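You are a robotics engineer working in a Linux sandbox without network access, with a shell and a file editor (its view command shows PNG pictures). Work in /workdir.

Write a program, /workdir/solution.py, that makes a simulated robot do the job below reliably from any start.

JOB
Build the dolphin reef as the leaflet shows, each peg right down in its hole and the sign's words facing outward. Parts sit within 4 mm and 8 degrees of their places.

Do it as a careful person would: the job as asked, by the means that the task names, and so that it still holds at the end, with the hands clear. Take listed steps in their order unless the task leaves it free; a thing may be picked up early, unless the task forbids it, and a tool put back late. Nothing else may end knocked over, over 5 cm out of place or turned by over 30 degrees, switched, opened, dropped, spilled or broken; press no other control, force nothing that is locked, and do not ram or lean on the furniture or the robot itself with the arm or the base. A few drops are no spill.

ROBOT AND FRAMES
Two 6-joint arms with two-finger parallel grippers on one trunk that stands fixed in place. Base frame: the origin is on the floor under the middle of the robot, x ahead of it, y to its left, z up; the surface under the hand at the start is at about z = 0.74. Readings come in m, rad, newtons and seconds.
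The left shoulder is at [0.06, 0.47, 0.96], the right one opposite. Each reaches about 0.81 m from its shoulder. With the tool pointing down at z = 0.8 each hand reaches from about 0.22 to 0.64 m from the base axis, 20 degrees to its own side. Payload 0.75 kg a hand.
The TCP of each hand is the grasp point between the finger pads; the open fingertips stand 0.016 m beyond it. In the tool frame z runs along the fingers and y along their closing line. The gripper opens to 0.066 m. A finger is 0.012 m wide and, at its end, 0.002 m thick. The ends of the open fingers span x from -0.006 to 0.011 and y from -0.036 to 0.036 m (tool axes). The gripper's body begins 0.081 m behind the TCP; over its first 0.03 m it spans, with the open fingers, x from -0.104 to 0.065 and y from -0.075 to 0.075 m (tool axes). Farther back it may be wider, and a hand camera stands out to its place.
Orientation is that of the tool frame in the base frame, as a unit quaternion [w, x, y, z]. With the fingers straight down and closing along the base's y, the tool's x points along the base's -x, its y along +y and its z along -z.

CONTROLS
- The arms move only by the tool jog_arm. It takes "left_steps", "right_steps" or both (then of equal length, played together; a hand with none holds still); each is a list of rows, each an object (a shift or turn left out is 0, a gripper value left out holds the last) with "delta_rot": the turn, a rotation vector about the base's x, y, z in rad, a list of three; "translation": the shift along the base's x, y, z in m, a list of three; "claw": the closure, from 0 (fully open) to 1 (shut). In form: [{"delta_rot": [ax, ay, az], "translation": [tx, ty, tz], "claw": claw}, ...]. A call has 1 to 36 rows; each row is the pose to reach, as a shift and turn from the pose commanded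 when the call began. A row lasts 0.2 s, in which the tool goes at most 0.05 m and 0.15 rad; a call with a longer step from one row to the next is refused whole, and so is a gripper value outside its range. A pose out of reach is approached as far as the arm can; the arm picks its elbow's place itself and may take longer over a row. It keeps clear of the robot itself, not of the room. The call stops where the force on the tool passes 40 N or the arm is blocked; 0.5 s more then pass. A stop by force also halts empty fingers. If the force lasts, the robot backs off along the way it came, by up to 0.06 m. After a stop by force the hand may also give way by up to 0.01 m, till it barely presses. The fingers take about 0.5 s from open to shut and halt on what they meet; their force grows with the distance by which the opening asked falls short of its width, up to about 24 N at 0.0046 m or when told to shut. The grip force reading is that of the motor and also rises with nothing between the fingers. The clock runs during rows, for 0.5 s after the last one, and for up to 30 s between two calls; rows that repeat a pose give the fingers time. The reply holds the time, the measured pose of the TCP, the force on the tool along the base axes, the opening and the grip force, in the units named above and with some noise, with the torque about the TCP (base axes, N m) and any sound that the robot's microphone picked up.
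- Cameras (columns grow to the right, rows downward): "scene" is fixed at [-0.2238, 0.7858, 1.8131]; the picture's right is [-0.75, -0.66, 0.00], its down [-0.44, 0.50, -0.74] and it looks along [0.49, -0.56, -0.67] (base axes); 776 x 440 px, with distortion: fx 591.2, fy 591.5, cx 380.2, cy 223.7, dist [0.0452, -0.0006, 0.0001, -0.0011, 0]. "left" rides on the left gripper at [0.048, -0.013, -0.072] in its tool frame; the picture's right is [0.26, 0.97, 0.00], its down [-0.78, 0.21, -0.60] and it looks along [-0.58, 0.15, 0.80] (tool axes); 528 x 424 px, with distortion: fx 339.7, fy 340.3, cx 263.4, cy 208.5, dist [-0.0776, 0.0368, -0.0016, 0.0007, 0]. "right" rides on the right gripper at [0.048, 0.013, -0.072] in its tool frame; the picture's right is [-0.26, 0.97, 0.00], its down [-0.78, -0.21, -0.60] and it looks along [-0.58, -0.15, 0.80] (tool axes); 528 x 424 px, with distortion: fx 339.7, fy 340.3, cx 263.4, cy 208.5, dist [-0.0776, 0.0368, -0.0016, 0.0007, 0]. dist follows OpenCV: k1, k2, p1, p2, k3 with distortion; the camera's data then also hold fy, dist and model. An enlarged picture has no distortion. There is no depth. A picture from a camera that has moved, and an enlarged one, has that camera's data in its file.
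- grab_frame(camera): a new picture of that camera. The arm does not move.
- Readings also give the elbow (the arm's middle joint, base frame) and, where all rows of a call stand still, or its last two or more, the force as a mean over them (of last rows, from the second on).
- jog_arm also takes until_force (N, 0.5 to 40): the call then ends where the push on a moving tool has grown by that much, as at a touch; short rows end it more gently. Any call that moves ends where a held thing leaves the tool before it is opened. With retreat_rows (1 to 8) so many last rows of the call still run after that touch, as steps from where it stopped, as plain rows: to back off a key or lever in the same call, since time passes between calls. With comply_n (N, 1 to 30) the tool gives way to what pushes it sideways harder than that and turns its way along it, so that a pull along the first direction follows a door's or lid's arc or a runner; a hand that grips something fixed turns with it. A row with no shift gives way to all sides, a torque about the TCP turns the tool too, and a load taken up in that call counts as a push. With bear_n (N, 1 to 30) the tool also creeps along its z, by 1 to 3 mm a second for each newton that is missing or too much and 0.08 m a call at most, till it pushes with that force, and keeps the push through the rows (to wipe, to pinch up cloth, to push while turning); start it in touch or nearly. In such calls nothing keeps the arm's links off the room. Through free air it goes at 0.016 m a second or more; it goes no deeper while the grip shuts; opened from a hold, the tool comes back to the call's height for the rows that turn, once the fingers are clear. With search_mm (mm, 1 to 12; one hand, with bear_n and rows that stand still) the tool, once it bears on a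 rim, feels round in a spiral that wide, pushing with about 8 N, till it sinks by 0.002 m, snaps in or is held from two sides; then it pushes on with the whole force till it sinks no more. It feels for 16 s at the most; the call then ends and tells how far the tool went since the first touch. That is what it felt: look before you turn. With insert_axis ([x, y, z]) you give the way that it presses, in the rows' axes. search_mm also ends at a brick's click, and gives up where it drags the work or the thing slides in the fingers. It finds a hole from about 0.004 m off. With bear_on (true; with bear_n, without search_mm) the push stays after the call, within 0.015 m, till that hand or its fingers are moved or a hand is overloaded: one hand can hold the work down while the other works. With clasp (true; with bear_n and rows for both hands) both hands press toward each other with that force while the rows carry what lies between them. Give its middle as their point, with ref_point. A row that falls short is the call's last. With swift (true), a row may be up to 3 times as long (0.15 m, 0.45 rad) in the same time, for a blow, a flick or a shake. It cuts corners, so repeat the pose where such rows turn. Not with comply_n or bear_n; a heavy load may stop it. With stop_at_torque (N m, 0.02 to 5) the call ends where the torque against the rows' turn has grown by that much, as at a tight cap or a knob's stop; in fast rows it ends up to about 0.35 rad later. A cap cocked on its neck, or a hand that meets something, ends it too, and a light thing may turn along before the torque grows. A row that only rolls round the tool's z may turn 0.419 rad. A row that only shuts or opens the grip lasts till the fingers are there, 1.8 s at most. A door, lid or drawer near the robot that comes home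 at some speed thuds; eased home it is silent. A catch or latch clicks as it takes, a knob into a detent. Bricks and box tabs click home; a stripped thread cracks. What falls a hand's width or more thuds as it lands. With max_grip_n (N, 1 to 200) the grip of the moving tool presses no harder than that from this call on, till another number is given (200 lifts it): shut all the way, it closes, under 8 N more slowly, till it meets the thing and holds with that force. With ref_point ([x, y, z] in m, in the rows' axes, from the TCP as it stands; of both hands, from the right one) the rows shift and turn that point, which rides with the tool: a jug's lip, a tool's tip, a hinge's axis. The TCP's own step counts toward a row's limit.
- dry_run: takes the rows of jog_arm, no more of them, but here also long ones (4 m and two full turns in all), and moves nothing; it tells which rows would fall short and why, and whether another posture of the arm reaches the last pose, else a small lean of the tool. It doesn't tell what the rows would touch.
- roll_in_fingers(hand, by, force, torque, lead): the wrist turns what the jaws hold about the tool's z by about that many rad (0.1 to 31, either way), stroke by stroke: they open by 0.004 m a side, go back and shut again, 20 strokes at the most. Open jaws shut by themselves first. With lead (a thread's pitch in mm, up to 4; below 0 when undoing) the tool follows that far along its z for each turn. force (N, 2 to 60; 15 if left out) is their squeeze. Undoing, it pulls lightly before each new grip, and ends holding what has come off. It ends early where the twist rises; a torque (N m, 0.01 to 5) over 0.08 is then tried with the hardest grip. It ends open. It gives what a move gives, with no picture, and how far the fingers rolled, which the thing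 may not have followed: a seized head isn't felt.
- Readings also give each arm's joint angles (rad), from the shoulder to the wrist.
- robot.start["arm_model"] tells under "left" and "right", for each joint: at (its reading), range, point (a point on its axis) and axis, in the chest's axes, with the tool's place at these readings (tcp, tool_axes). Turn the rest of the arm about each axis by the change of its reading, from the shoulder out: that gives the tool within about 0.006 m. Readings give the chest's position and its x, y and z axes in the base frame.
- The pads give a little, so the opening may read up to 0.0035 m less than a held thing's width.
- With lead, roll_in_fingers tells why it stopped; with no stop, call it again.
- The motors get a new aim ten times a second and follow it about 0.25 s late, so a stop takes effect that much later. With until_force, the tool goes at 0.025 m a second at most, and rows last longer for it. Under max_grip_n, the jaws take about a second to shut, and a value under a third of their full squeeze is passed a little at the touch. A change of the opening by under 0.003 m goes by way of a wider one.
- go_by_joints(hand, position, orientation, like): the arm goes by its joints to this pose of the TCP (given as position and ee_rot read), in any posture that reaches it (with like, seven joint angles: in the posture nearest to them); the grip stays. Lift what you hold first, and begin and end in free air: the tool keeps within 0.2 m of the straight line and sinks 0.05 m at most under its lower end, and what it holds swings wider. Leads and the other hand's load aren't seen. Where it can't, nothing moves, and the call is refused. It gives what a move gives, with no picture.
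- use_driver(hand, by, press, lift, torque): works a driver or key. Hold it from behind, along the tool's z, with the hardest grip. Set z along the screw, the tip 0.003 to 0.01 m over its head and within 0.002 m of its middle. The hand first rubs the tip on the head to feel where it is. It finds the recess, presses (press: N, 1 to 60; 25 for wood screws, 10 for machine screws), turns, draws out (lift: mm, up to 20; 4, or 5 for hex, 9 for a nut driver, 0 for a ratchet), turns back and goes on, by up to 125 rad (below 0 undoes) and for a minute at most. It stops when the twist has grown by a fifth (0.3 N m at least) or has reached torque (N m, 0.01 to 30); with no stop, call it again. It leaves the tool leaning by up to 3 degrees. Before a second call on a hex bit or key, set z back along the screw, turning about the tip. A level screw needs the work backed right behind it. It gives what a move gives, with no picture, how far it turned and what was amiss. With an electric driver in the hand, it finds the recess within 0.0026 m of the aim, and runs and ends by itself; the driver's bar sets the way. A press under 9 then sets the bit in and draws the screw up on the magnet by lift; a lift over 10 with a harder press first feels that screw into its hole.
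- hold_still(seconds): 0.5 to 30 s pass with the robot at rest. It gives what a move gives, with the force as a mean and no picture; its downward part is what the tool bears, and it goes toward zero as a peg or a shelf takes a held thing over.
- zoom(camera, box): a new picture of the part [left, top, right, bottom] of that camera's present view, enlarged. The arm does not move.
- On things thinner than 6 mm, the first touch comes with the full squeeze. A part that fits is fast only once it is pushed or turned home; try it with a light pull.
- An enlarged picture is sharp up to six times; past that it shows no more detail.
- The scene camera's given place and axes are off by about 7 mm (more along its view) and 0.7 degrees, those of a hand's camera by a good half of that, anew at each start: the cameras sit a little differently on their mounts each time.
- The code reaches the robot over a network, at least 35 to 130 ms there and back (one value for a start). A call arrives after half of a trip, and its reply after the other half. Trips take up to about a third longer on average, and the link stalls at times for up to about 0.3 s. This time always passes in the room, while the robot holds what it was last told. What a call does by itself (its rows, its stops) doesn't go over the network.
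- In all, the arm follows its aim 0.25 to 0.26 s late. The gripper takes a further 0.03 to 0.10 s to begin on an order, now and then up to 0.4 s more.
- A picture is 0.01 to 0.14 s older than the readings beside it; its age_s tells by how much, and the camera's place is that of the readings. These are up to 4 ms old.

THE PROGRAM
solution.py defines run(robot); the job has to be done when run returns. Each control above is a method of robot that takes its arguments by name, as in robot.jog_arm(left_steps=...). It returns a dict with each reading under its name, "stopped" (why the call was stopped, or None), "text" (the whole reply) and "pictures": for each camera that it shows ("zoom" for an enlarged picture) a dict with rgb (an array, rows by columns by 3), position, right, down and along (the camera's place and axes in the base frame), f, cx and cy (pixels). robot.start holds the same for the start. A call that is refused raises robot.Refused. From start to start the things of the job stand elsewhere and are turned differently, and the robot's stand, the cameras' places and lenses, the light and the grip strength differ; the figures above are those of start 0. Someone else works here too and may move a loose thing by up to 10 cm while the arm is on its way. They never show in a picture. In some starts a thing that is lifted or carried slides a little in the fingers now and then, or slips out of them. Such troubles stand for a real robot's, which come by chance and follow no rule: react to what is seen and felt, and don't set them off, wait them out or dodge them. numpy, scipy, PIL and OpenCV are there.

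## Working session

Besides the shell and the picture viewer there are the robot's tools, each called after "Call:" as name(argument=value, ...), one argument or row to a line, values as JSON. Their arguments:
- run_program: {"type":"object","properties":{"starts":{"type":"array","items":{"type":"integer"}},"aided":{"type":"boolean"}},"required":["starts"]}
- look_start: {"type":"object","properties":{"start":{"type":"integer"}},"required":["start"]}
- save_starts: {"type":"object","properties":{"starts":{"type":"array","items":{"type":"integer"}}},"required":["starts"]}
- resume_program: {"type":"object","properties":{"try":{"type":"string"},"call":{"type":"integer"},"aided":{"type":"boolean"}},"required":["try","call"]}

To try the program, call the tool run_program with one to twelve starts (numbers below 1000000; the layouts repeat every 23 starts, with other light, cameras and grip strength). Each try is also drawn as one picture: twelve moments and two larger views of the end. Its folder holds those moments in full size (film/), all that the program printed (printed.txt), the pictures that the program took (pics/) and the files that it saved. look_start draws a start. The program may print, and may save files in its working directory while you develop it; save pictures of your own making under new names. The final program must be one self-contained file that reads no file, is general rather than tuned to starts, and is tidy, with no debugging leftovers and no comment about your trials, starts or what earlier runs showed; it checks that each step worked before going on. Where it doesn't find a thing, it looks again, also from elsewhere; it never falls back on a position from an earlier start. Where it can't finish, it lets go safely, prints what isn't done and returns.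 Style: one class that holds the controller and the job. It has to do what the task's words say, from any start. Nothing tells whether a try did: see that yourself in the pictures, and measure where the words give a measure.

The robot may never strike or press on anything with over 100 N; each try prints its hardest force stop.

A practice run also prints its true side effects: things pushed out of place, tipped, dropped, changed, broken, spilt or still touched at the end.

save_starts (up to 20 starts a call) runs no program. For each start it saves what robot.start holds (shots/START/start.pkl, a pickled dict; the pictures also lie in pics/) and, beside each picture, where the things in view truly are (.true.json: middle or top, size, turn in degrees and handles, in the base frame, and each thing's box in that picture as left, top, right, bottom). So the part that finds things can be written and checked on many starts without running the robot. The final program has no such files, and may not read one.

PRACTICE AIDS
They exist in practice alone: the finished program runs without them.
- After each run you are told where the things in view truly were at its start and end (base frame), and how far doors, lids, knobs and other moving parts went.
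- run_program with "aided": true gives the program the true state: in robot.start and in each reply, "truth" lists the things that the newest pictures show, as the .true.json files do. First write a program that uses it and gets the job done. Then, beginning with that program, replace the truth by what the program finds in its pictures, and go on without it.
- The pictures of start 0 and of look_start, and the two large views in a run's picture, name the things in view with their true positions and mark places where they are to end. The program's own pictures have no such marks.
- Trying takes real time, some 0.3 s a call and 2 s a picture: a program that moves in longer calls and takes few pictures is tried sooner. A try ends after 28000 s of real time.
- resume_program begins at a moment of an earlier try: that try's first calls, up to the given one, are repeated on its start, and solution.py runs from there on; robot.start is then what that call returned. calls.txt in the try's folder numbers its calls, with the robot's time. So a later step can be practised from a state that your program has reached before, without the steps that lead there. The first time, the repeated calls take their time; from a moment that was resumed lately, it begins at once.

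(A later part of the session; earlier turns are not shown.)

```bash
cd /workdir && cat src/b_kit.py | cut -c1-200 && cat src/c_vision.py
```

```text
# ---------------------------------------------------------------- the kit, in mm
# A part's frame lies where its peg meets its body: x along the part, y through it, z up.

# The leaflet, in its order: what each part stands on, where, and the size of its peg.
LEAFLET = {
    "seaweed": ("base", (-132.9, -7.6, 0), (20, 10)),
    "pink coral": ("base", (115.3, -11.3, 0), (20, 10)),
    "orange coral": ("base", (-15, 62.6, 0), (20, 10)),
    "short wave": ("base", (27.2, -11.4, 0), (20, 10)),
    "medium wave": ("base", (-77.9, 28.5, 0), (20, 10)),
    "tall wave": ("base", (65.1, 55.7, 0), (20, 10)),
    "sign": ("base", (37.4, -69.4, 0), (40, 6)),
    "turtle": ("base", (-64.7, -49.5, 0), (8, 8)),
    "small dolphin": ("short wave", (0.3, 0, 58), (8, 8)),
    "medium dolphin": ("medium wave", (0.2, 0, 92), (8, 8)),
    "large dolphin": ("tall wave", (0.6, 0, 125), (8, 8)),
}
DOLPHIN = dict(
    collar=(6.1, 6),
    body=[(-55.1, 0, -8.2, 2.4, 0.4), (-43.3, 0, -0.8, 3.6, 4), (-37.1, 0, 3.4, 4.9, 5.6), (-25.7, 0, 10.4, 8.2, 9),
          (-16.4, 0, 14.3, 9.9, 10.6), (-5, 0, 18, 11.2, 12.6), (3.9, 0, 20.6, 12, 13), (12, 0, 23.2, 11.5, 12.1),
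          (22.1, 0, 24.4, 10.3, 11.4), (28.6, 0, 25.4, 8.7, 9.7), (30.5, 0, 25.2, 7.7, 8.6),
          (37.9, 0, 24.9, 3.8, 3.1), (45.6, 0, 26.1, 1.5, 1.6)],
    fin=[(-4.7, 0, 29, 11.4, 2.9), (-12.7, 0, 36.3, 6.1, 1.9), (-18.5, 0, 38.8, 3.6, 1.5),
         (-22.2, 0, 39.7, 1.7, 1.2)],
    flipper=[(15.3, 7.9, 16.1, 6, 3.3), (10.5, 16.5, 10.6, 4.3, 1.9), (4, 23.9, 4.8, 0.5, 0.9)],
    fluke=[(-48.8, -0.5, -5.2, 6.2, 2.6), (-52.9, 8.3, -7.7, 4.4, 2.2), (-56.7, 13.8, -9.5, 2.4, 1.7),
           (-61.1, 18.5, -11.3, 0.6, 0.7)], chords=[(0.21, 0.36), (0.32, 0.39)])
SHAPES = {
    "seaweed": plant_shape(
        paint="green", foot=(13.9, 6.5), bevel=1,
        branches=[[(0, 4.3, 3.5), (0, 66, 3.5)], [(-0.3, 5.6, 3.4), (10, 19.6, 3.4), (9, 33.5, 3.5),
                  (15, 49.8, 3.6)]]),
    "pink coral": plant_shape(
        paint="pink", foot=(14, 6.9), bevel=0.3,
        branches=[[(-0.1, 5, 3.9), (0, 37, 4)], [(2.2, 8.9, 4), (12, 34, 4)], [(4.2, 8.8, 3.8), (14.3, 16.4, 4.1),
                  (21.1, 25.1, 3.9)]]),
    "orange coral": plant_shape(
        paint="orange", foot=(14, 6.7), bevel=0.5,
        branches=[[(-0.1, 5, 3.8), (0, 48, 3.8)], [(0.3, 9.3, 2.4), (13.7, 20.9, 4.3), (24.8, 25.5, 2.9),
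                  (27.1, 35.9, 3.8)], [(13, 19.8, 3.8), (16, 42, 3.8)]]),
    "short wave": wave_shape(
        height=58,
        back=[(-28.1, 0), (-22.3, 6.1), (-17.5, 14.6), (-15, 23.8), (-14.3, 32), (-14.9, 45.9), (-13.4, 51.1),
              (-7.8, 57.8), (7.7, 57.7), (16.7, 56.7), (23.6, 54.1), (26.7, 50.6), (29.7, 42.7), (28.8, 38.1)],
        front=[(24.2, 0), (16.3, 4.4), (10.8, 12.6), (9.4, 22.6), (11, 31.4), (13.5, 35.9), (15.6, 37.9), (17.6, 39),
               (18.6, 38.9), (19.5, 38.9), (21.3, 37.7), (22.4, 35.3), (24.4, 34), (26.2, 34.7)],
        stripe=[(-18.9, 2.6), (-9.8, 14.2), (-4.7, 42.7), (9.5, 50.9), (-11.8, 2.6), (-2.9, 13.9), (1.8, 38.8),
                (16.5, 46.8)], bevel=1.3, socket=(0.27, 8.4)),
    "medium wave": wave_shape(
        height=92,
        back=[(-28, 0), (-21.6, 10.7), (-17.2, 24), (-14.5, 41.9), (-14.3, 58.4), (-15, 76), (-13, 85.3),
              (-7.7, 91.8), (9.2, 91.7), (17.8, 90.4), (23.5, 88.1), (27.8, 82.8), (29.8, 74.7), (27.7, 69.8)],
        front=[(24.5, 0), (15.7, 10.6), (11.4, 23.2), (9.6, 41), (10.6, 59.4), (12.9, 68.4), (15.3, 71.7),
               (17.3, 72.7), (17.8, 72.8), (19.8, 72.8), (22, 70.7), (21.9, 70), (23.6, 68.2), (25.3, 68.2)],
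        stripe=[(-19, 2.2), (-9.5, 23.2), (-4.4, 76.9), (9.4, 85), (-11.9, 2.2), (-2.6, 22.8), (2.5, 73.2),
                (16.4, 80.9)], bevel=1.3, socket=(0.24, 8.38)),
    "tall wave": wave_shape(
        height=125,
        back=[(-27.8, 0), (-21, 15.7), (-17.1, 32), (-14.7, 51.5), (-14, 74.7), (-14.7, 96.9), (-14.2, 112.1),
              (-12.1, 119.5), (-7.3, 124.9), (9.3, 124.8), (20.1, 123.2), (25.6, 119.6), (27.6, 116.3), (30, 110.3),
              (29, 104.7)],
        front=[(24.7, 0), (16.4, 15.4), (11.9, 33.6), (10, 56.1), (10.1, 77.7), (11.9, 97.4), (14.2, 103.1),
               (15.6, 104.3), (16.7, 105.3), (19.5, 105.8), (20.8, 105.3), (22.4, 103.2), (23.7, 101.4), (25, 101),
               (26.6, 101.6)],
        stripe=[(-18.7, 1.9), (-9.1, 32.1), (-4.2, 109.9), (9.5, 117.9), (-11.6, 1.9), (-2.2, 31.6), (2.8, 106.3),
                (16.5, 113.8)], bevel=1.3, socket=(0.57, 8.45)),
    "sign": sign_shape(bevel=1.2),
    "turtle": turtle_shape(
        collar=(6, 6.1),
        shell=[(-25.8, 0, 11.5, 2.3, 1.9), (-23.1, 0, 12.6, 6.7, 3.6), (-18.3, 0, 13.5, 11.9, 5.8),
               (-8.7, 0, 14.7, 16.6, 8.6), (-1.8, 0, 14.9, 17.9, 9.8), (5.8, 0, 14.8, 16.9, 9.2),
               (14.7, 0, 14.4, 13.8, 6.5), (18.8, 0, 14.6, 7.4, 4.8), (20.3, 0, 15, 5.1, 3.9)],
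        head=[(18.6, 0, 14.2, 5.1, 4.5), (23.4, 0, 14, 4.3, 3.7), (29.7, 0, 15.9, 5.2, 4.4), (33.1, 0, 16.4, 3.5, 3),
              (34.3, 0, 16.3, 1.7, 1.8)],
        flipper=[(14.6, 10.4, 11.5, 4.7, 3.3), (16.7, 20, 10.2, 4.2, 2.6), (16.1, 25.5, 9.2, 4.1, 2.2),
                 (12.4, 29.5, 8.3, 2.8, 1.7), (5.2, 34, 7, 0.5, 0.8)],
        leg=[(-17.3, 10.3, 10.7, 5.2, 2.9), (-23.4, 15.7, 8.8, 5, 2), (-30.4, 16.8, 7, 1.1, 1)],
        chords=[(0.04, 0.01), (0.26, 0.09)]),
    "small dolphin": dolphin_shape(0.772, (0.1, 1.7), **DOLPHIN),
    "medium dolphin": dolphin_shape(1, (0, 0), **DOLPHIN),
    "large dolphin": dolphin_shape(1.257, (-0.1, -1.9), **DOLPHIN),
    "base": base_shape(
        rim=[(168.7, 21.8), (161.4, 48), (142.7, 70.3), (112, 86.5), (74.5, 95.1), (33.1, 98.4), (-38.7, 99.4),
             (-80.4, 96.2), (-118.6, 86.6), (-147.8, 69.1), (-162.8, 46.4), (-167.8, 23), (-167.4, -20.1),
             (-162.6, -45.3), (-148.2, -68.7), (-119.5, -87.2), (-81.6, -97.5), (-37.8, -101), (29.3, -98.1),
             (72.6, -92.6), (108.6, -82.1), (137.6, -65.2), (155.7, -43.7), (165.7, -17.3)], bevel=2.4, play=0.32,
        holes=[(*at[:2], *size) for on, at, size in LEAFLET.values() if on == "base"]),
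    "coral board": board_shape([(x, y, 20, 10) for x in (-50, 50) for y in (-85, 0, 85)]),
    "dolphin board": board_shape([(-58, -85, 40, 6), (58, -85, 8, 8)], posts=[(0, 90), (-52, 5), (76, 5)]),
}


# ---------------------------------------------------------------- pictures

# Paints in log chroma (red/green, green/blue): hue in degrees, spread across it, least and most saturation.
PAINTS = {
    "blue": (213, 0.16, 0.30, 2.5), "green": (134, 0.17, 0.28, 2.0), "pink": (-17, 0.15, 0.28, 1.2),
    "orange": (46, 0.11, 0.62, 2.0), "dolphin": (50, 0.10, 0.45, 1.3), "turtle": (54, 0.11, 0.25, 1.2),
    "base": (41, 0.10, 0.18, 1.0), "board": (61, 0.07, 0.18, 0.7), "peg": (57, 0.10, 0.25, 1.0),
    "sign": (72, 0.06, 0.06, 0.27), "black": (0, 0.14, -0.12, 0.12),
}


def table_white(rgb):
    """The colour cast of a picture, from its bright and pale parts."""
    pixels = cv2.blur(rgb, (5, 5))[::4, ::4].reshape(-1, 3) + 1.0
    top = pixels.max(1)
    pale = pixels[(pixels.min(1) > 0.64 * top) & (top >= np.median(top)) & (top < 252)]
    return np.median(pale / pale.mean(1)[:, None], 0) if len(pale) > 50 else np.ones(3)


def make_view(camera, picture, white):
    image = (picture["rgb"] / white).astype(np.float32)
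    return SimpleNamespace(camera=camera, image=image, f=picture["f"], blurred={},
                           centre=np.array([picture["cx"], picture["cy"]]) - 0.38,
                           size=np.array(image.shape[1::-1]))


def project(view, points):
    """Pixels of points given in the camera's frame."""
    return view.centre + view.f * points[..., :2] / np.maximum(points[..., 2:], 1e-3)


def blurred(view, step):
    if step not in view.blurred:
        view.blurred[step] = cv2.GaussianBlur(view.image, (0, 0), 0.25 + 0.45 * step)
    return view.blurred[step]


def likeness(colours, paint):
    """How well colours fit a paint, from 0 to 1."""
    hue, spread, least, most = PAINTS[paint]
    logs = np.log(colours + 6)
    a, b = logs[..., 0] - logs[..., 1], logs[..., 1] - logs[..., 2]
    c, s = np.float32(np.cos(hue * DEG)), np.float32(np.sin(hue * DEG))
    along, across = a * c + b * s, b * c - a * s
    top = np.maximum(np.maximum(colours[..., 0], colours[..., 1]), colours[..., 2])
    beyond = np.maximum(0, np.maximum(least * top / (top + 12) - along, along - most))
    fit = np.exp(-0.5 * (np.square(across / spread) + np.square(beyond / 0.07)))
    return fit / (1 + (top / 95) ** 6) if paint == "black" else fit


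def edge_likeness(inside, outside, paint):
    """How well the colours on both sides of an edge fit the border of that paint."""
    if paint in ("hole", "stripe"):
        contrast = np.log((outside.sum(-1) + 30) / (inside.sum(-1) + 30))
        if paint == "hole":
            return np.clip(0.05 + 2.2 * contrast, 0.03, 1)
        return np.clip(-4 * contrast, 0, 1) * (0.2 + 0.8 * likeness(outside, "blue"))
    return (0.04 + 0.96 * likeness(inside, paint)) * (1 - 0.55 * likeness(outside, paint))


def find_edges(view, pixels, normals, paints, step, count=9):
    """Edges along each pixel's normal, up to count steps away: their offsets and strengths."""
    stops = np.arange(-count - 3, count + 4) * step
    tangents = normals[:, ::-1] * (1, -1)
    line = pixels[:, None] + stops[:, None] * normals[:, None]
    lines = np.concatenate([line + k * step * tangents[:, None] for k in (-1.5, 0, 1.5)]).astype(np.float32)
    colours = cv2.remap(blurred(view, step), lines, None, cv2.INTER_LINEAR, borderMode=cv2.BORDER_REPLICATE)
    left, middle, right = colours.reshape(3, len(pixels), -1, 3)
    profile = (left + middle + right) / 3
    rise = profile[:, 2:] - profile[:, :-2]
    slope = norm(2 * rise - rise.mean(-1, keepdims=True))
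    before, here, after = slope[:, 1:-3], slope[:, 2:-2], slope[:, 3:-1]
    offsets = stops[3:-3] + step * np.clip(0.5 * (after - before) / (2 * here - before - after + 1e-6), -1, 1)
    floor = 7 + 0.07 * profile[:, 3:-3].mean(-1)
    strength = here ** 2 / (here ** 2 + floor ** 2 + 3 * np.square(right - left)[:, 3:-3].sum(-1))
    strength *= (here >= before) & (here > after)
    for paint in set(paints):
        rows, k = paints == paint, 1 if paint == "stripe" else 2
        strength[rows] *= edge_likeness(profile[rows, 3 - k:-3 - k], profile[rows, 3 + k:k - 3], paint)
    return offsets, strength


def edge_maps(view, paint, step):
    """For 12 outward directions, how much each place of the shrunk picture looks like the paint's border."""
    if (paint, step) not in view.blurred:
        image = cv2.resize(blurred(view, step), None, fx=1 / step, fy=1 / step, interpolation=cv2.INTER_LINEAR)
        size, maps = image.shape[1::-1], []
        moved = [cv2.warpAffine(image, np.array([[1, 0, -1.2 * np.cos(a)], [0, 1, -1.2 * np.sin(a)]]), size,
                                borderMode=cv2.BORDER_REPLICATE) for a in np.arange(12) * np.pi / 6]
        change = [np.square(moved[k] - moved[k - 6]) @ np.ones(3, np.float32) for k in range(6)]
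        floor = np.square(8 + 0.1 * image[..., 1])
        for k in range(12):
            strength = change[k % 6] / (change[k % 6] + floor + 2 * change[(k + 3) % 6])
            strength = cv2.dilate(strength * edge_likeness(moved[k - 6], moved[k], paint), np.ones((3, 3)))
            maps.append(cv2.GaussianBlur(strength, (0, 0), 1.0))
        view.blurred[paint, step] = np.array(maps)
    return view.blurred[paint, step]


def shift_scores(view, pixels, normals, paints, step, count):
    """Mean border likeness of an outline for every shift of up to count steps each way."""
    scores = np.zeros((2 * count + 1, 2 * count + 1), np.float32)
    cells = np.round((pixels + 0.5) / step - 0.5).astype(int) - count
    turns = np.round(np.arctan2(normals[:, 1], normals[:, 0]) * 6 / np.pi).astype(int) % 12
    for (u, v), turn, paint in zip(cells.tolist(), turns.tolist(), paints.tolist()):
        patch = edge_maps(view, paint, step)[turn, max(v, 0):max(v + len(scores), 0), max(u, 0):max(u + len(scores), 0)]
        top, left = max(-v, 0), max(-u, 0)
        scores[top:top + patch.shape[0], left:left + patch.shape[1]] += patch - 0.15
    return 0.15 + scores / max(len(pixels), 1)


def pixel_gradients(view, T, points, normals):
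    """Pixels and pixel normals of outline points, and how a twist of the body moves them along the normals."""
    seen, out = apply(T, points), normals @ T[:3, :3].T
    flat = norm(out[:, :2])[:, None]
    gain = view.f / np.maximum(seen[:, 2:], 1e-3) / flat
    return project(view, seen), out[:, :2] / flat, gain * np.hstack([normals, np.cross(points, normals)])


def match_edges(offsets, strength, expected, width):
    """The likeliest edge near each expected offset: how far off it lies and how sure it is."""
    weights = strength * np.exp(-0.5 * np.square((offsets - expected[:, None]) / width))
    sharp = weights ** 2
    return (sharp * offsets).sum(1) / (sharp.sum(1) + 1e-12) - expected, weights.max(1)


def camera_pose(picture):
    u, _, v = np.linalg.svd(np.column_stack([picture["right"], picture["down"], picture["along"]]))
    return pose(u @ v, picture["position"])


def in_sight(screens, eye, points, skip=None):
    """Which points can be seen from the eye past the solids and balls."""
    solids, centres, radii = screens
    rays, lengths = unit(points - eye), norm(points - eye)
    along = rays @ (centres - eye).T
    hidden = (np.square(centres - eye).sum(1) - along ** 2 < radii ** 2) & (along > 0) & (along < lengths[:, None])
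    clear = ~hidden.any(1)
    for name, (solid, T) in solids.items():
        if name != skip and np.any(norm(np.cross(rays[clear], apply(T, solid.centre) - eye)) < solid.radius):
            grow = -0.6 * MM if solid.radius > 0.12 else 0.6 * MM
            clear[clear] = ray_depths(solid, apply(inv(T), eye), rays[clear] @ T[:3, :3], grow) > lengths[clear]
    return clear


def rough_matches(traces, cov, random):
    """Changes of the states that bring outlines near their edges in one view, and the step to go on with."""
    view, pixels = traces[0].view, np.vstack([t.pixels for t in traces])
    J = np.vstack([t.gradients @ t.lift for t in traces])
    doubt = np.sqrt(((J @ cov) * J).sum(1).mean())
    if doubt < 4:
        return [np.zeros(len(cov))], 1 if doubt < 1 else 2 if doubt < 2.5 else 3
    values, vectors = np.linalg.eigh(cov)
    changes = random.normal(size=(80, len(cov))) * np.sqrt(np.abs(values)) @ vectors.T
    changes *= np.linspace(0, 1.5, len(changes))[:, None] ** 0.5
    step = int(np.clip(norm(pixels.std(0)) / 22, 2, 4))
    count = int(min(4 * doubt / step + 2, 50))
    offsets = np.stack(np.meshgrid(*[np.arange(-count, count + 1) * step] * 2), -1)
    paints, found = np.concatenate([t.paints for t in traces]), []
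    for change in changes:
        moved = [pixel_gradients(view, t.pose @ from_twist(t.lift @ change), t.points, t.normals) for t in traces]
        places, directions = np.vstack([m[0] for m in moved]), np.vstack([m[1] for m in moved])
        back = (pixels - places).mean(0)
        if any(norm(places + back - other[3]).mean() < 0.6 * step for other in found):
            continue
        scores = shift_scores(view, places + back, directions, paints, step, count)
        scores -= 0.005 * np.square(offsets / doubt).sum(-1)
        best = back + offsets.reshape(-1, 2)[scores.argmax()]
        found.append((scores.max(), change, directions @ best, places + back))
    found.sort(key=lambda match: -match[0])
    gain = np.linalg.solve(50 * np.eye(len(cov)) + cov @ J.T @ J, cov @ J.T)
    return [change + gain @ miss for _, change, miss, _ in found[:3]], step


def edge_update(traces, cov, change, step):
    """One round of the Kalman update: the new change of the states, their covariance, and each point's sureness."""
    lift = np.vstack([t.lift for t in traces])
    spread = lift @ cov @ lift.T + np.diag(np.tile(np.repeat([0.08 * MM, 0.05 * DEG], 3) ** 2, len(traces)))
    edges = [find_edges(t.view, t.pixels, t.directions, t.paints, step) for t in traces]
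    anchor = twists = (lift @ change).reshape(-1, 6)
    for width in (4, 3, 2.5, 2, 1.5, 1.5):
        blocks, pulls, sureness = [], [], []
        for trace, (offsets, strength), twist, start in zip(traces, edges, twists, anchor):
            miss, sure = match_edges(offsets, strength, trace.gradients @ (twist - start), width * step)
            rough = np.where(trace.paints == "base", 0.5, 0.12) * MM / trace.pixel_size
            weights = sure ** 2 / (4 * (0.25 * step ** 2 + rough ** 2))
            blocks.append(trace.gradients.T @ (trace.gradients * weights[:, None]))
            pulls.append(trace.gradients.T @ (weights * miss) + blocks[-1] @ twist)
            sureness.append(sure)
        information = block_diag(*blocks)
        blend = np.linalg.inv(np.eye(len(spread)) + information @ spread)
        pull = blend @ np.concatenate(pulls)
        twists = (spread @ pull).reshape(-1, 6)
    shrink = cov @ lift.T @ blend @ information @ lift @ cov
    return cov @ lift.T @ pull, cov - (shrink + shrink.T) / 2, sureness
```

```bash
cd /workdir && cat src/d_arms.py
```

```text
# ---------------------------------------------------------------- the arms

HANDS = ("left", "right")
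OTHER = {"left": "right", "right": "left"}
SIDE = {"left": -1.0, "right": 1.0}
SHOULDERS = {hand: np.array([0.06, -0.47 * SIDE[hand], 0.96]) for hand in HANDS}
UPPER_ARM, FOREARM, HAND_LENGTH, CRANK = 0.30585, 0.3, 0.1997, 0.196
JOINTS_LOW = np.array([-1.2, -0.9, 0.42, -2.9, 0.2, -2.98])
JOINTS_HIGH = np.array([1.7, 1.2, 2.7, 2.9, 2.12, 2.98])
REST = {"left": np.array([0.0, -0.3, 1.7, 0, 1.5, 0]), "right": np.array([0.25, -0.3, 1.7, 0, 1.5, 0])}
WIDE_OPEN = 66 * MM
FINGERTIP = np.array([4.5, 0, 15]) * MM


def read_pose(reply, hand):
    return pose(Rotation.from_quat(np.roll(reply[f"{hand}_ee_rot"], -1)).as_matrix(), reply[f"{hand}_position"])


def arm_links(hand, q):
    """The places of shoulder, elbow and wrist, the joints' axes and the tool's pose at joint angles q."""
    s, q = SIDE[hand], np.moveaxis(q, -1, 0)
    waist = rz(s * q[0])
    forearm = waist @ ry(q[1] + q[2]) @ rz(s * q[3])
    tool = forearm @ ry(q[4]) @ rz(s * q[5])
    elbow = SHOULDERS[hand] + UPPER_ARM * (waist @ ry(q[1] + CRANK))[..., 2]
    wrist = elbow + FOREARM * forearm[..., 2]
    axes = [s * waist[..., 2], waist[..., 1], waist[..., 1], s * forearm[..., 2], forearm[..., 1], s * tool[..., 2]]
    places = np.broadcast_arrays(SHOULDERS[hand], SHOULDERS[hand], elbow, wrist, wrist, wrist)
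    return np.stack(places, -2), np.stack(axes, -2), pose(tool, wrist + HAND_LENGTH * tool[..., 2])


def tool_pose(hand, q):
    return arm_links(hand, q)[2]


def solve_arm(hand, T):
    """The joint angles for tool poses, elbow up; not a number where a pose is too far."""
    s, wrist = SIDE[hand], T[..., :3, 3] - HAND_LENGTH * T[..., :3, 2] - SHOULDERS[hand]
    cosine = (np.square(wrist).sum(-1) - UPPER_ARM ** 2 - FOREARM ** 2) / (2 * UPPER_ARM * FOREARM)
    bend = np.arccos(np.where(np.abs(cosine) <= 1, cosine, np.nan))
    bearing = np.arctan2(wrist[..., 1], wrist[..., 0])
    lean = np.arctan2(norm(wrist[..., :2]), wrist[..., 2])
    lean = lean - np.arctan2(FOREARM * np.sin(bend), UPPER_ARM + FOREARM * cosine)
    M = np.swapaxes(rz(bearing) @ ry(lean + bend), -1, -2) @ T[..., :3, :3]
    return np.stack([s * bearing, lean - CRANK, bend + CRANK, s * np.arctan2(M[..., 1, 2], M[..., 0, 2]),
                     np.arccos(np.clip(M[..., 2, 2], -1, 1)), s * np.arctan2(M[..., 2, 1], -M[..., 2, 0])], -1)


def joint_room(q):
    """How far joint angles are from their nearest limit; below 0 where they cannot be taken."""
    return np.nan_to_num(np.minimum(q - JOINTS_LOW, JOINTS_HIGH - q).min(-1), nan=-1)


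def posture_cost(q):
    """Grows near the joints' limits, with a stretched elbow and with a straight or twisted wrist."""
    near = np.exp(-np.maximum(0, np.minimum(q - JOINTS_LOW, JOINTS_HIGH - q)) / (0.1, 0.06, 0.2, 0.2, 0.15, 0.12))
    return np.where(joint_room(q) > 0, 3 * near.sum(-1) + 0.15 * q[..., 3] ** 2, np.inf)


def joint_loads(hand, q):
    """The torques of the arm's own weight."""
    places, axes, T = arm_links(hand, q)
    shoulder, elbow, wrist = (places[..., k, :] for k in (0, 2, 3))
    loads = np.zeros(np.shape(q))
    for newtons, centre, joints in ((7.8, 0.3 * shoulder + 0.7 * elbow, 2), (7.4, 0.4 * elbow + 0.6 * wrist, 3),
                                    (7.4, wrist + 0.09 * T[..., :3, 2], 6)):
        loads[..., :joints] += (np.cross(centre[..., None, :] - places, -newtons * UP) * axes).sum(-1)[..., :joints]
    return loads


def friction_lead(hand, q, way):
    """How far the command must lie beyond q for the joints to get there from that way (-1 to 1)."""
    load = np.clip(joint_loads(hand, q)[..., 1:2], 1, None) * (0, 1, 0, 0, 0, 0)
    return (way * ((3.5, 8, 10, 5, 5, 7) + 1.6 * load) - (0, 8, 6.5, 0, 1, 0) - 2.2 * load) / 1000


@functools.lru_cache(None)
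def hand_balls(hand):
    """Balls (x, y, z, radius) that cover the shut gripper, and which way each goes as it opens."""
    balls = []
    for z in (15, 12, 7, 0, -9, -20, -33, -50, -68):
        back = min(16 - z, 66)
        radius = min(0.9 + 0.17 * back, 12)
        for x in np.linspace(radius - 0.5 - 0.37 * back, 9.5 + 0.2 * back + 7 * (z < -45) - radius, 3):
            balls += [(x, side * (0.1 * back + radius), z, radius, side) for side in (-1, 1)]
    balls += [(x, y, -97, 22, 0) for x in (-4, 13) for y in (-60, -30, 0, 30, 60)]
    balls += [(0, -22, -142, 36, 0), (0, 22, -142, 36, 0), (0, 0, -190, 42, 0), (-50, 0, -138, 32, 0),
              (-86, -8, -116, 29, 0), (-86, 8, -116, 29, 0), (56, 15 * SIDE[hand], -82, 15, 0)]
    balls = np.array(balls)
    return balls[:, :3] * MM, balls[:, 3] * MM, np.outer(balls[:, 4], (0, 0.5, 0))


def gripper_balls(hand, T, opening):
    centres, radii, parting = hand_balls(hand)
    return apply(T, centres + np.asarray(opening)[..., None, None] * parting), radii


def arm_balls(hand, q):
    places = arm_links(hand, q)[0]
    shoulder, elbow, wrist = (places[..., k:k + 1, :] for k in (0, 2, 3))
    knee = shoulder + 0.3 * (rz(SIDE[hand] * q[..., 0]) @ ry(q[..., 1]))[..., None, :, 2]
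    shares = np.linspace(0, 1, 7)[:, None]
    centres = np.concatenate([shoulder + shares[1:] * (knee - shoulder), elbow + shares[:-1] * (wrist - elbow)], -2)
    return centres, np.full(12, 0.05)


def ball_gaps(centres, radii, others, other_radii):
    """The least gap between sets of balls and one other set."""
    squares = np.square(centres).sum(-1)[..., None] + np.square(others).sum(-1) - 2 * centres @ others.T
    return (np.sqrt(np.abs(squares)) - radii[:, None] - other_radii).min((-1, -2))


# ---------------------------------------------------------------- grips

def pinches(part):
    """Where the fingertips may pinch a part: place (x, z), closing line, width, cost of setting it in so."""
    through, along = (0, 1, 0), (1, 0, 0)
    if part.endswith("wave"):
        height = {"short": 58, "medium": 92, "tall": 125}[part.split()[0]]
        waists = {58: (22,), 92: (33, 45, 56), 125: (45, 62, 80)}[height]
        return ([(-1, z, through, 18, z / 30) for z in np.linspace(13, height - 10, height // 18)]
                + [(17, height - 10, through, 18, height / 15)] + [(-2, z, along, 25, 0.8 + z / 30) for z in waists])
    if part.endswith("dolphin"):
        scale, rise = {"small": (0.772, 1.7), "medium": (1, 0), "large": (1.257, -1.9)}[part.split()[0]]
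        return [(scale * x, scale * z + rise, ry(-0.3) @ rx(roll) @ through, scale * width, abs(x) / 8 + 2 * abs(roll))
                for x, z, width in ((2, 20, 24), (14, 23.4, 22.5), (-12, 15.7, 21))
                for roll in ((0, -0.35, 0.35, -0.7, 0.7) if x == 2 else (0,))]
    if part == "turtle":
        return [(-1.5, 14.5, rz(slew) @ rx(roll) @ through, 36, 3 * abs(roll) + 2 * abs(slew))
                for roll in (0, -0.25, 0.25) for slew in (0, -0.4, 0.4)] + [(26, 15, through, 10, 5)]
    if part == "sign":
        return [(x, 14, through, 8, abs(x) / 8) for x in (0, -14, 14, -28, 28)]
    heights, edges = {"seaweed": ((11, 20, 34, 48, 60), ((26, 26),)), "pink coral": ((11, 20, 32), ((25, 50),)),
                      "orange coral": ((11, 20, 32, 44), ((32, 61), (45, 8)))}[part]
    return [(0, z, through, 12, z / 25) for z in heights] + [(0, z, along, w, 1.5 + z / 25) for z, w in edges]


def make_grips(part, field):
    """The tool's poses in the part's frame at which the gripper can come in and shut on it."""
    poses, widths, costs = [], [], []
    for x, z, closing, width, cost in pinches(part):
        down = unit(np.cross(closing, np.cross(closing, UP)))
        facing = np.column_stack([np.cross(closing, down), closing, down])
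        deeper = 4 * MM if part == "turtle" or part.endswith("dolphin") else 0
        for angle, flip in itertools.product(np.arange(-170, 181, 10) * DEG, (0, np.pi)):
            poses.append(pose(facing @ ry(angle) @ rz(flip), (x * MM, 0, z * MM)) @ shift(*deeper * UP - FINGERTIP))
            widths.append(width * MM)
            costs.append(cost)
    poses, widths, costs = np.array(poses), np.array(widths), np.array(costs)
    openings = np.zeros(len(poses))
    for spare in (5, 12, 20):
        opening = np.minimum(widths + spare * MM, WIDE_OPEN)
        centres, radii = gripper_balls("right", poses @ shift(0, 0, -np.arange(0, 60, 6)[:, None] * MM), opening)
        openings = np.where((distances(field, centres) - radii).min((0, 2)) > (0.5 + spare / 8) * MM, opening, openings)
    centres, radii = gripper_balls("right", poses, widths)
    fits = (openings > 0) & ((distances(field, centres) - radii).min(1) > -1.5 * MM)
    costs += 0.1 * (20 - (openings - widths) / MM)
    return SimpleNamespace(poses=poses[fits], widths=widths[fits], openings=openings[fits], costs=costs[fits])


# ---------------------------------------------------------------- the bench

TABLE = 0.74
PEG_LENGTH = 13 * MM
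PLANTS = ("seaweed", "pink coral", "orange coral")
FIXTURES = ("base", "coral board", "dolphin board")
FINGERS = {f"{hand} finger {side:+}": (hand, side) for hand in HANDS for side in (-1, 1)}
NODES = ["scene", *HANDS, *(f"{hand} {what}" for hand in HANDS for what in ("arm", "camera")), *FINGERS, *SHAPES]
SLOTS = {name: slice(6 * k, 6 * k + 6) for k, name in enumerate(NODES)}
BEND_SLOTS = {hand: slice(6 * len(NODES) + 12 * k, 6 * len(NODES) + 12 * k + 12) for k, hand in enumerate(HANDS)}
STATES = 6 * len(NODES) + 24

# Where the parts are set up to dry, in their boards' frames.
DRYING = {
    "orange coral": ("coral board", (-50, -85, 0)), "pink coral": ("coral board", (50, -85, 0)),
    "sign": ("dolphin board", (-58, -85, 0)), "large dolphin": ("dolphin board", (0, 90, 28)),
    "medium dolphin": ("dolphin board", (-52, 5, 28)), "small dolphin": ("dolphin board", (76, 5, 28)),
}
# Room that the arms keep out of, in the base's frame; the robot's stand is in the robot's.
KEEP_OUT = {
    "leaflet": [(x, y, z) for x in (-250, 170) for y, z in ((138, -42), (230, 223), (240, 223), (335, -42))],
    "parcel": block((290, 450), (225, 355), (-42, 50)),
    "other kit": block((-950, -560), (-160, 130), (-42, 20)),
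    "side wall": block((625, 900), (-900, 600), (-100, 1200)),
    "stand": block((-300, 200), (-700, 700), (600, 835)),
}
OPAQUE = ("leaflet", "parcel", "stand")
```

```bash
cd /workdir && cat src/e_belief.py src/f_motion.py src/g_plan.py
```

```text
class Trouble(Exception):
    """A step did not work out."""


class ReefBuilder:
    """Builds the dolphin reef.

    One Kalman filter holds where the cameras, hands and things truly are. Each of them is a node with a pose in
    its parent's frame; pictures correct the nodes by matching the outlines of their shapes to edges.
    """

    def __init__(self, robot):
        self.robot = robot
        self.solids = {name: make_solid(*shape) for name, shape in SHAPES.items()}
        self.fields = {name: distance_field(solid) for name, solid in self.solids.items()}
        self.corners = {part: spread_points(self.solids[part].verts, 40) for part in LEAFLET}
        self.grips = {part: make_grips(part, self.fields[part]) for part in LEAFLET}
        self.solids.update({name: make_solid(*finger_shape(side)) for name, (_, side) in FINGERS.items()})
        self.zones = {name: make_solid([(points, "")]) for name, points in KEEP_OUT.items()}
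        self.whites = {camera: table_white(picture["rgb"]) for camera, picture in robot.start["pictures"].items()}
        self.local, self.parent, self.cov = {}, {}, np.zeros((STATES, STATES))
        self.bends = {hand: np.zeros(12) for hand in HANDS}
        self.trims = {hand: np.zeros((2, 6)) for hand in HANDS}
        self.joints, self.opening, self.aim = {}, {}, {}
        self.random = np.random.default_rng(0)
        self.put("scene", None, camera_pose(robot.start["pictures"]["scene"]), (7, 7, 12), 0.7)
        for hand in HANDS:
            self.aim[hand] = read_pose(robot.start, hand)
            self.put(f"{hand} arm", None, shift(*SHOULDERS[hand]), 1.2, 0.12)
            self.put(hand, f"{hand} arm", np.eye(4), 0.6, 0.2)
            mount = inv(self.aim[hand]) @ camera_pose(robot.start["pictures"][hand])
            self.put(f"{hand} camera", hand, mount, (2.5, 2.5, 4.5), 0.3)
            offsets, sags = (12, 14, 14, 45, 35, 50), (0, 2, 4, 10, 8, 0)
            self.cov[BEND_SLOTS[hand], BEND_SLOTS[hand]] = np.diag(np.square(np.r_[offsets, sags] / 1000))
        self.read(robot.start)

    # ------------------------------------------------------------ where things are

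    def put(self, name, parent, local, mm, degrees):
        """Sets a node anew, with that much doubt."""
        self.local[name], self.parent[name] = local, parent
        self.cov[SLOTS[name]] = self.cov[:, SLOTS[name]] = 0
        self.loosen(name, mm, degrees)

    def loosen(self, name, mm, degrees, axes=np.eye(4)):
        """Adds doubt to a node, along and about the axes of a frame given in the node's own."""
        spread = adjoint(axes) * np.r_[np.ones(3) * mm * MM, np.ones(3) * degrees * DEG]
        self.cov[SLOTS[name], SLOTS[name]] += spread @ spread.T

    def place(self, name):
        """The node's pose in the robot's base frame."""
        if name is None:
            return np.eye(4)
        if name in HANDS:
            return self.true_pose(name, self.joints[name])
        return self.place(self.parent[name]) @ self.local[name]

    def sensitivity(self, name):
        """How the filter's states move the node, as a twist in its own frame."""
        if name is None:
            return np.zeros((6, STATES))
        J = self.sensitivity(self.parent[name])
        if name in HANDS:
            J = adjoint(inv(self.place(name)) @ self.place(self.parent[name])) @ J
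            places, axes, T = arm_links(name, self.joints[name] + self.bending(name, self.joints[name]))
            twists = adjoint(inv(T)) @ np.hstack([np.cross(places, axes), axes]).T
            J[:, BEND_SLOTS[name]] = np.hstack([twists, twists * joint_loads(name, self.joints[name])])
        else:
            J = adjoint(inv(self.local[name])) @ J
        J[:, SLOTS[name]] += np.eye(6)
        return J

    def relative(self, name, frame):
        """The node's pose in another's frame, and how the states move it there."""
        T = inv(self.place(frame)) @ self.place(name)
        return T, self.sensitivity(name) - adjoint(inv(T)) @ self.sensitivity(frame)

    def doubt(self, name, frame):
        """The standard error of the node's position in another's frame, along the worst direction."""
        J = self.relative(name, frame)[1][:3]
        return np.sqrt(np.linalg.eigvalsh(J @ self.cov @ J.T)[-1])

    def attach(self, name, parent):
        """From now on the node moves with this parent."""
        change = np.eye(STATES)
        self.local[name], change[SLOTS[name]] = self.relative(name, parent)
        self.parent[name], self.cov = parent, change @ self.cov @ change.T

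    def belief(self):
        return dict(self.local), dict(self.parent), dict(self.bends), self.cov.copy()

    def believe(self, belief, change=None):
        """Returns to a belief, with its states changed by so much."""
        self.local, self.parent, self.bends, self.cov = (part.copy() for part in belief)
        if change is not None:
            self.local = {name: T @ from_twist(change[SLOTS[name]]) for name, T in self.local.items()}
            self.bends = {hand: bends + change[BEND_SLOTS[hand]] for hand, bends in self.bends.items()}

    def bending(self, hand, q):
        """How far the joints truly are from their readings."""
        return self.bends[hand][:6] + self.bends[hand][6:] * joint_loads(hand, q)

    def true_pose(self, hand, q):
        footing = self.local[f"{hand} arm"] @ shift(*-SHOULDERS[hand])
        return footing @ tool_pose(hand, q + self.bending(hand, q)) @ self.local[hand]

    def joints_for(self, hand, T):
        """The joint readings at which the tool truly has this pose."""
        footing = self.local[f"{hand} arm"] @ shift(*-SHOULDERS[hand])
        q = solve_arm(hand, inv(footing) @ T @ inv(self.local[hand]))
        return q - self.bending(hand, q - self.bends[hand][:6])

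    def read(self, reply):
        """Takes in a reply's readings; what was learnt about a hand's momentary error fades as it moves."""
        for hand in HANDS:
            q = solve_arm(hand, read_pose(reply, hand))
            rough = np.delete(reply[f"{hand}_joint angles"], 2)
            q = q if np.abs(q - rough).max() < 0.05 else rough
            keep, slot = np.exp(-norm(q - self.joints.get(hand, q)) / 1.5), SLOTS[hand]
            self.local[hand] = from_twist(keep * to_twist(self.local[hand]))
            self.cov[slot] *= keep
            self.cov[:, slot] *= keep
            self.loosen(hand, *np.sqrt(1 - keep ** 2) * np.array([0.6, 0.2]))
            self.joints[hand], self.opening[hand] = q, max(reply[f"{hand}_opening"], 0)
        for finger, (hand, side) in FINGERS.items():
            self.put(finger, hand, shift(0, side * self.opening[hand] / 2, 0), (0, 0.2, 0), 0)

    def things(self):
        return [name for name in SHAPES if name in self.local]

    def held(self, hand):
        return next((part for part in LEAFLET if self.parent.get(part) == hand), None)

    def middle(self, name):
        return apply(self.place(name), self.solids[name].centre)

    def zone_places(self):
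        frames = {name: None if name == "stand" else "base" for name in self.zones}
        return {name: self.place(frame) for name, frame in frames.items() if frame is None or frame in self.local}

    def balls(self, hand, q=None, opening=None):
        """Balls that cover a hand and its arm, as they are or at other joint readings."""
        q = self.joints[hand] if q is None else q
        front = gripper_balls(hand, self.true_pose(hand, q), self.opening[hand] if opening is None else opening)
        rear = arm_balls(hand, q)
        return np.concatenate([front[0], rear[0]], -2), np.concatenate([front[1], rear[1]])

    # ------------------------------------------------------------ seeing

    def look(self, camera, at=None, size=None):
        """A picture about so high around a point, or the camera's whole view."""
        lens = self.robot.start["pictures"][camera]
        node = camera if camera == "scene" else f"{camera} camera"
        whole = np.array(lens["rgb"].shape[1::-1])
        middle = half = whole / 2
        if at is not None:
            seen = apply(inv(self.place(node)), at)
            scale = lens["f"] / max(seen[2], 0.02)
            half = half * np.clip(scale * size / whole[1], 1 / 6, 1)
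            middle = np.clip((lens["cx"], lens["cy"]) + scale * seen[:2], half, whole - half)
        reply = self.robot.zoom(camera=camera, box=np.r_[middle - half, middle + half].round().astype(int).tolist())
        if camera in HANDS:
            self.loosen(camera, 0.15, 0.07)
        return make_view(node, reply["pictures"]["zoom"], self.whites[camera])

    def screens(self, camera):
        """All that can hide something from a camera: solids with their poses, and the arms' balls."""
        solids = {name: (self.solids[name], self.place(name)) for name in self.things() + list(FINGERS)}
        solids.update({name: (self.zones[name], T) for name, T in self.zone_places().items() if name in OPAQUE})
        centres, radii = map(np.concatenate, zip(*(self.balls(h) for h in HANDS if camera != f"{h} camera")))
        return solids, centres[radii > 13 * MM], radii[radii > 13 * MM]

    def trace(self, view, name, screens, spacing=5):
        """The points of a node's outline that the view should show, or None."""
        solid, camera = self.solids[name], self.place(view.camera)
        T = inv(camera) @ screens[0][name][1]
        centre = apply(T, solid.centre)
        depth = max(centre[2], 0.06)
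        if centre[2] < -solid.radius or name not in FINGERS and np.any(
                np.abs(project(view, centre) - view.size / 2) > view.size / 2 + 1.5 * view.f * solid.radius / depth):
            return None
        pitch = max(spacing * depth / view.f, 0.8 * MM) * (2 if name in FIXTURES else 1)
        points, normals, edges = outline(solid, inv(T)[:3, 3], pitch)
        pixels, directions, gradients = pixel_gradients(view, T, points, normals)
        shown = np.all((pixels > 4) & (pixels < view.size - 5), 1) & (apply(T, points)[:, 2] > 0.03)
        shown &= solid.paint[edges] != ""
        shown[shown] = in_sight(screens, camera[:3, 3], apply(camera @ T, points[shown]), name)
        if shown.sum() < 10:
            return None
        return SimpleNamespace(
            view=view, name=name, pose=T, lift=self.relative(name, view.camera)[1], share=shown.mean(),
            points=points[shown], normals=normals[shown], pixels=pixels[shown], directions=directions[shown],
            gradients=gradients[shown], paints=solid.paint[edges[shown]], pixel_size=depth / view.f)

    def traces(self, views, names, spacing=5):
        screens = {camera: self.screens(camera) for camera in {view.camera for view in views}}
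        traces = (self.trace(view, name, screens[view.camera], spacing) for view in views for name in names)
        return [trace for trace in traces if trace]

    def fit(self, views, names, least=0.35):
        """Matches the nodes' outlines to the views; gives how well each fits, and keeps a good fit."""
        traces = self.traces(views, names, 9)
        if not traces:
            return {}
        prior, results = self.belief(), []
        changes, step = rough_matches([t for t in traces if t.view is traces[0].view], self.cov, self.random)
        for change in changes:
            results.append((*self.refine(views, names, prior, change, step), self.belief()))
            if results[-1][0] > 0.6:
                break
        overall, qualities, belief = max(results, key=lambda result: result[0])
        self.believe(belief if overall >= least else prior)
        return qualities if overall >= least else {name: min(q, overall) for name, q in qualities.items()}

    def refine(self, views, names, prior, change, step):
        """An iterated Kalman update from edges, from coarse to fine."""
        for step in [s for s in (6, 4, 3, 2) if s <= step and (s == step or s % 2 == 0)] + [1] * (1 + (step > 1)):
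            self.believe(prior, change)
            traces = self.traces(views, names, 5 if step == 1 else 7)
            if not traces:
                return 0, {}
            change, cov, sureness = edge_update(traces, self.cov, change, step)
        self.believe(prior, change)
        self.cov = cov
        qualities = {name: np.concatenate([s for s, t in zip(sureness, traces) if t.name == name]).mean()
                     for name in {trace.name for trace in traces}}
        return np.concatenate(sureness).mean(), qualities

    # ------------------------------------------------------------ moving

    def free_room(self, points, radii, ignore=()):
        """How far sets of balls stay from the table, the things and the room that is kept out of."""
        gaps = points[..., 2] - TABLE
        for name, T in self.zone_places().items():
            planes = self.zones[name].planes[0] @ inv(T)
            gaps = np.minimum(gaps, (points @ planes[:, :3].T + planes[:, 3]).max(-1))
        for name in self.things():
            if name not in ignore:
                solid, local = self.solids[name], apply(inv(self.place(name)), points)
                near = norm(local - np.clip(local, solid.verts.min(0), solid.verts.max(0))) < radii + 0.03
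                gaps[near] = np.minimum(gaps[near], distances(self.fields[name], local[near]))
        return np.minimum((gaps - radii).min(-1), 0.03)

    def clearance(self, hand, q, opening=None, ignore=(), alone=False):
        """How far an arm and its load stay from everything at joint readings q; alone leaves out the other arm."""
        part, (points, radii) = self.held(hand), self.balls(hand, q, opening)
        if part and part not in ignore:
            load = apply(self.true_pose(hand, q) @ self.local[part], self.corners[part])
            points, radii = np.concatenate([points, load], -2), np.r_[radii, np.full(load.shape[-2], MM)]
        gaps = self.free_room(points, radii, (part, *ignore))
        return gaps if alone else np.minimum(gaps, ball_gaps(points, radii, *self.balls(OTHER[hand])))

    def route(self, hand, goal):
        """Postures through which an arm gets to the goal with room to spare."""
        ends = np.array([self.joints[hand], goal])
        poses, tight = self.true_pose(hand, ends), self.clearance(hand, ends)
        detours = [shift(-back, 0, up) @ poses @ shift(0, 0, -out)
                   for back, up, out in ((0, 0.04, 0), (0, 0, 0.06), (0.03, 0.1, 0), (0.1, 0.16, 0))]
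        posts = np.vstack([ends, REST[hand], *(self.joints_for(hand, T) for T in detours)])
        for scatter in (0, 0.15, 0.35):
            pairs = posts[self.random.integers(len(posts), size=(2, 40 if scatter else 0))]
            posts = np.vstack([posts, pairs.mean(0) + scatter * self.random.normal(size=pairs[0].shape)])
            posts = np.vstack([ends, posts[2:][joint_room(posts[2:]) > 0]])
            posts = np.vstack([ends, posts[2:][self.clearance(hand, posts[2:]) > 8 * MM]])
            lengths = norm((posts[:, None] - posts) * (3, 3, 2, 1, 1, 0.5)) + 0.2
            checked = set()
            while len(checked) < 250:
                before = dijkstra(lengths, indices=1, return_predecessors=True)[1]
                if before[0] < 0:
                    break
                stops = [0]
                while stops[-1] != 1:
                    stops.append(before[stops[-1]])
                for a, b in set(zip(stops, stops[1:])) - checked:
                    checked.add((a, b))
                    path = np.linspace(posts[a], posts[b], int(lengths[a, b] * 14) + 3)
                    away = norm(tool_pose(hand, path)[:, None, :3, 3] - tool_pose(hand, ends)[:, :3, 3])
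                    if np.any(self.clearance(hand, path) < np.minimum(0.018, (tight + 0.12 * away).min(1) - 3 * MM)):
                        lengths[a, b] = lengths[b, a] = 0
                        break
                else:
                    return posts[stops[1:]]
        raise Trouble(f"the {hand} arm has no free way")

    def send(self, hand, aims, opening=None):
        """Commands the tool through poses, one a row; gives the reason if the arm was stopped."""
        aims = list(aims)
        while aims:
            start, rows = self.aim[hand], []
            while aims and len(rows) < 36 and (not rows or norm(np.array(rows[-1]["delta_rot"])) < 1.5):
                self.aim[hand] = T = aims.pop(0)
                rows.append({"translation": (T - start)[:3, 3].tolist(),
                             "delta_rot": rotvec(T[:3, :3] @ start[:3, :3].T).tolist()})
                if opening is not None:
                    rows[-1]["claw"] = float(np.clip(1 - opening / WIDE_OPEN, 0, 1))
            reply = self.robot.jog_arm(**{f"{hand}_steps": rows})
            self.read(reply)
            if reply["stopped"]:
                self.aim[hand] = read_pose(reply, hand)
                return reply["stopped"]
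        return None

    def follow(self, hand, path, rest=2):
        """Leads the joints through a path of readings, ahead of their friction."""
        path = np.vstack([self.joints[hand], path])
        if np.any(joint_room(path[1:]) < min(joint_room(path[0]), 0) - 0.06):
            raise Trouble(f"the {hand} arm cannot reach that far")
        ways = np.clip(np.diff(path, axis=0) * min(len(path) - 1, 4) / 0.0015, -1, 1)
        trims = self.trims[hand][0] + self.trims[hand][1] * ways
        aims = [self.aim[hand]]
        for q, way, trim in zip(path[1:], ways, trims):
            aims += pose_steps(aims[-1], tool_pose(hand, q + friction_lead(hand, q, way) + trim), 0.048, 0.13)
        stopped = self.send(hand, aims[1:] + aims[-1:] * rest)
        if stopped:
            raise Trouble(f"the {hand} arm was stopped: {stopped}")

    def travel(self, hand, goal):
        """Takes an arm through free air to a posture, and learns from where it comes to rest."""
        path = [self.joints[hand]]
        for post in self.route(hand, goal):
            poses = tool_pose(hand, np.linspace(path[-1], post, 9))
            strides = np.array([to_twist(T) for T in inv(poses[:-1]) @ poses[1:]])
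            rows = int(8 * max(norm(strides[:, :3]).max() / 0.026, norm(strides[:, 3:]).max() / 0.085)) + 2
            path += list(path[-1] + (post - path[-1]) * ease(rows)[:, None])
        self.follow(hand, path[1:])
        way = np.sign(path[-1] - path[-rows - 1]) * (np.abs(path[-1] - path[-rows - 1]) > 0.05)
        self.trims[hand] += 0.15 * np.clip(goal - self.joints[hand], -0.015, 0.015) * np.array([np.abs(way), way])

    def glide(self, hand, goal, stride=0.012):
        """Moves the tool along a straight line to a true pose."""
        line = np.array(pose_steps(self.place(hand), goal, stride, 0.06))
        self.follow(hand, self.joints_for(hand, line))

    def set_opening(self, hand, opening):
        self.send(hand, [self.aim[hand]] * 3, opening)

    def take_up_command(self, hand):
        """Commands the arm's present pose outright, so that the next rows start from a known one."""
        T = tool_pose(hand, self.joints[hand] + friction_lead(hand, self.joints[hand], 0))
        quaternion = np.roll(Rotation.from_matrix(T[:3, :3]).as_quat(), 1)
        self.read(self.robot.go_by_joints(hand=hand, position=T[:3, 3].tolist(), orientation=quaternion.tolist(),
                                          like=np.insert(self.joints[hand], 2, 0).tolist()))
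        self.aim[hand] = T

    # ------------------------------------------------------------ planning

    def seat(self, part):
        """The pose in which a part is right down in its hole; a plant may stand either way round."""
        on, at, _ = LEAFLET[part]
        T = self.place(on) @ shift(*np.array(at) * MM)
        backwards = part in PLANTS and part in self.local and self.place(part)[:3, 0] @ T[:3, 0] < 0
        return T @ pose(rz(np.pi * backwards))

    def grip_costs(self, hand, part, T, grips):
        """How awkward each grip is for taking or leaving the part at a pose; infinite where it cannot be done."""
        tools = T @ grips.poses
        q = self.joints_for(hand, np.array([tools, shift(0, 0, 0.03) @ tools, tools @ shift(0, 0, -0.02),
                                            tools @ shift(0, 0, -0.06)]))
        costs = np.where(np.abs(q - q[0]).max((0, 2)) < 0.9, posture_cost(q).max(0), np.inf)
        able = np.isfinite(costs)
        if able.any():
            gaps = self.clearance(hand, q[:, able], grips.openings[able], (part,), alone=True).min(0)
            costs[able] += np.where(gaps > 2 * MM, 5 * np.exp(-gaps / (4 * MM)), np.inf)
        return costs

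    def viewpoint(self, hand, points, skip=None, distance=0.2, dislike=lambda sight: 0):
        """A posture in which the hand's camera sees the points, or None; dislike rates the lines of sight."""
        grid = np.meshgrid(np.arange(0, 360, 15) * DEG, np.array([12, 22, 35, 50, 70]) * DEG,
                           distance * np.array([1, 1.4, 2]), np.arange(0, 360, 20) * DEG, indexing="ij")
        bearing, dip, far, roll = (values.reshape(-1, 18) for values in grid)
        R = rz(bearing) @ ry(np.pi / 2 + dip) @ rz(roll)
        eyes = points.mean(0) - far[..., None] * R[..., 2]
        q = self.joints_for(hand, pose(R @ rx(-0.33), eyes) @ inv(self.local[f"{hand} camera"]))
        costs = 0.5 * posture_cost(q) + 0.1 * np.nan_to_num(norm(q - self.joints[hand])) + 4 * far + dislike(R[..., 2])
        screens, best = self.screens(f"{hand} camera"), (np.inf, None)
        for k in np.argsort(costs.min(1)):
            if costs[k].min() >= best[0]:
                break
            hidden = 1 - in_sight(screens, eyes[k, 0], points, skip).mean()
            able = costs[k] + 5 * hidden < best[0]
            if hidden < 0.6 and able.any():
                able[able] = self.clearance(hand, q[k, able]) > 0.025
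                if able.any():
                    best = costs[k, able].min() + 5 * hidden, q[k, able][costs[k, able].argmin()]
        return best[1]
```

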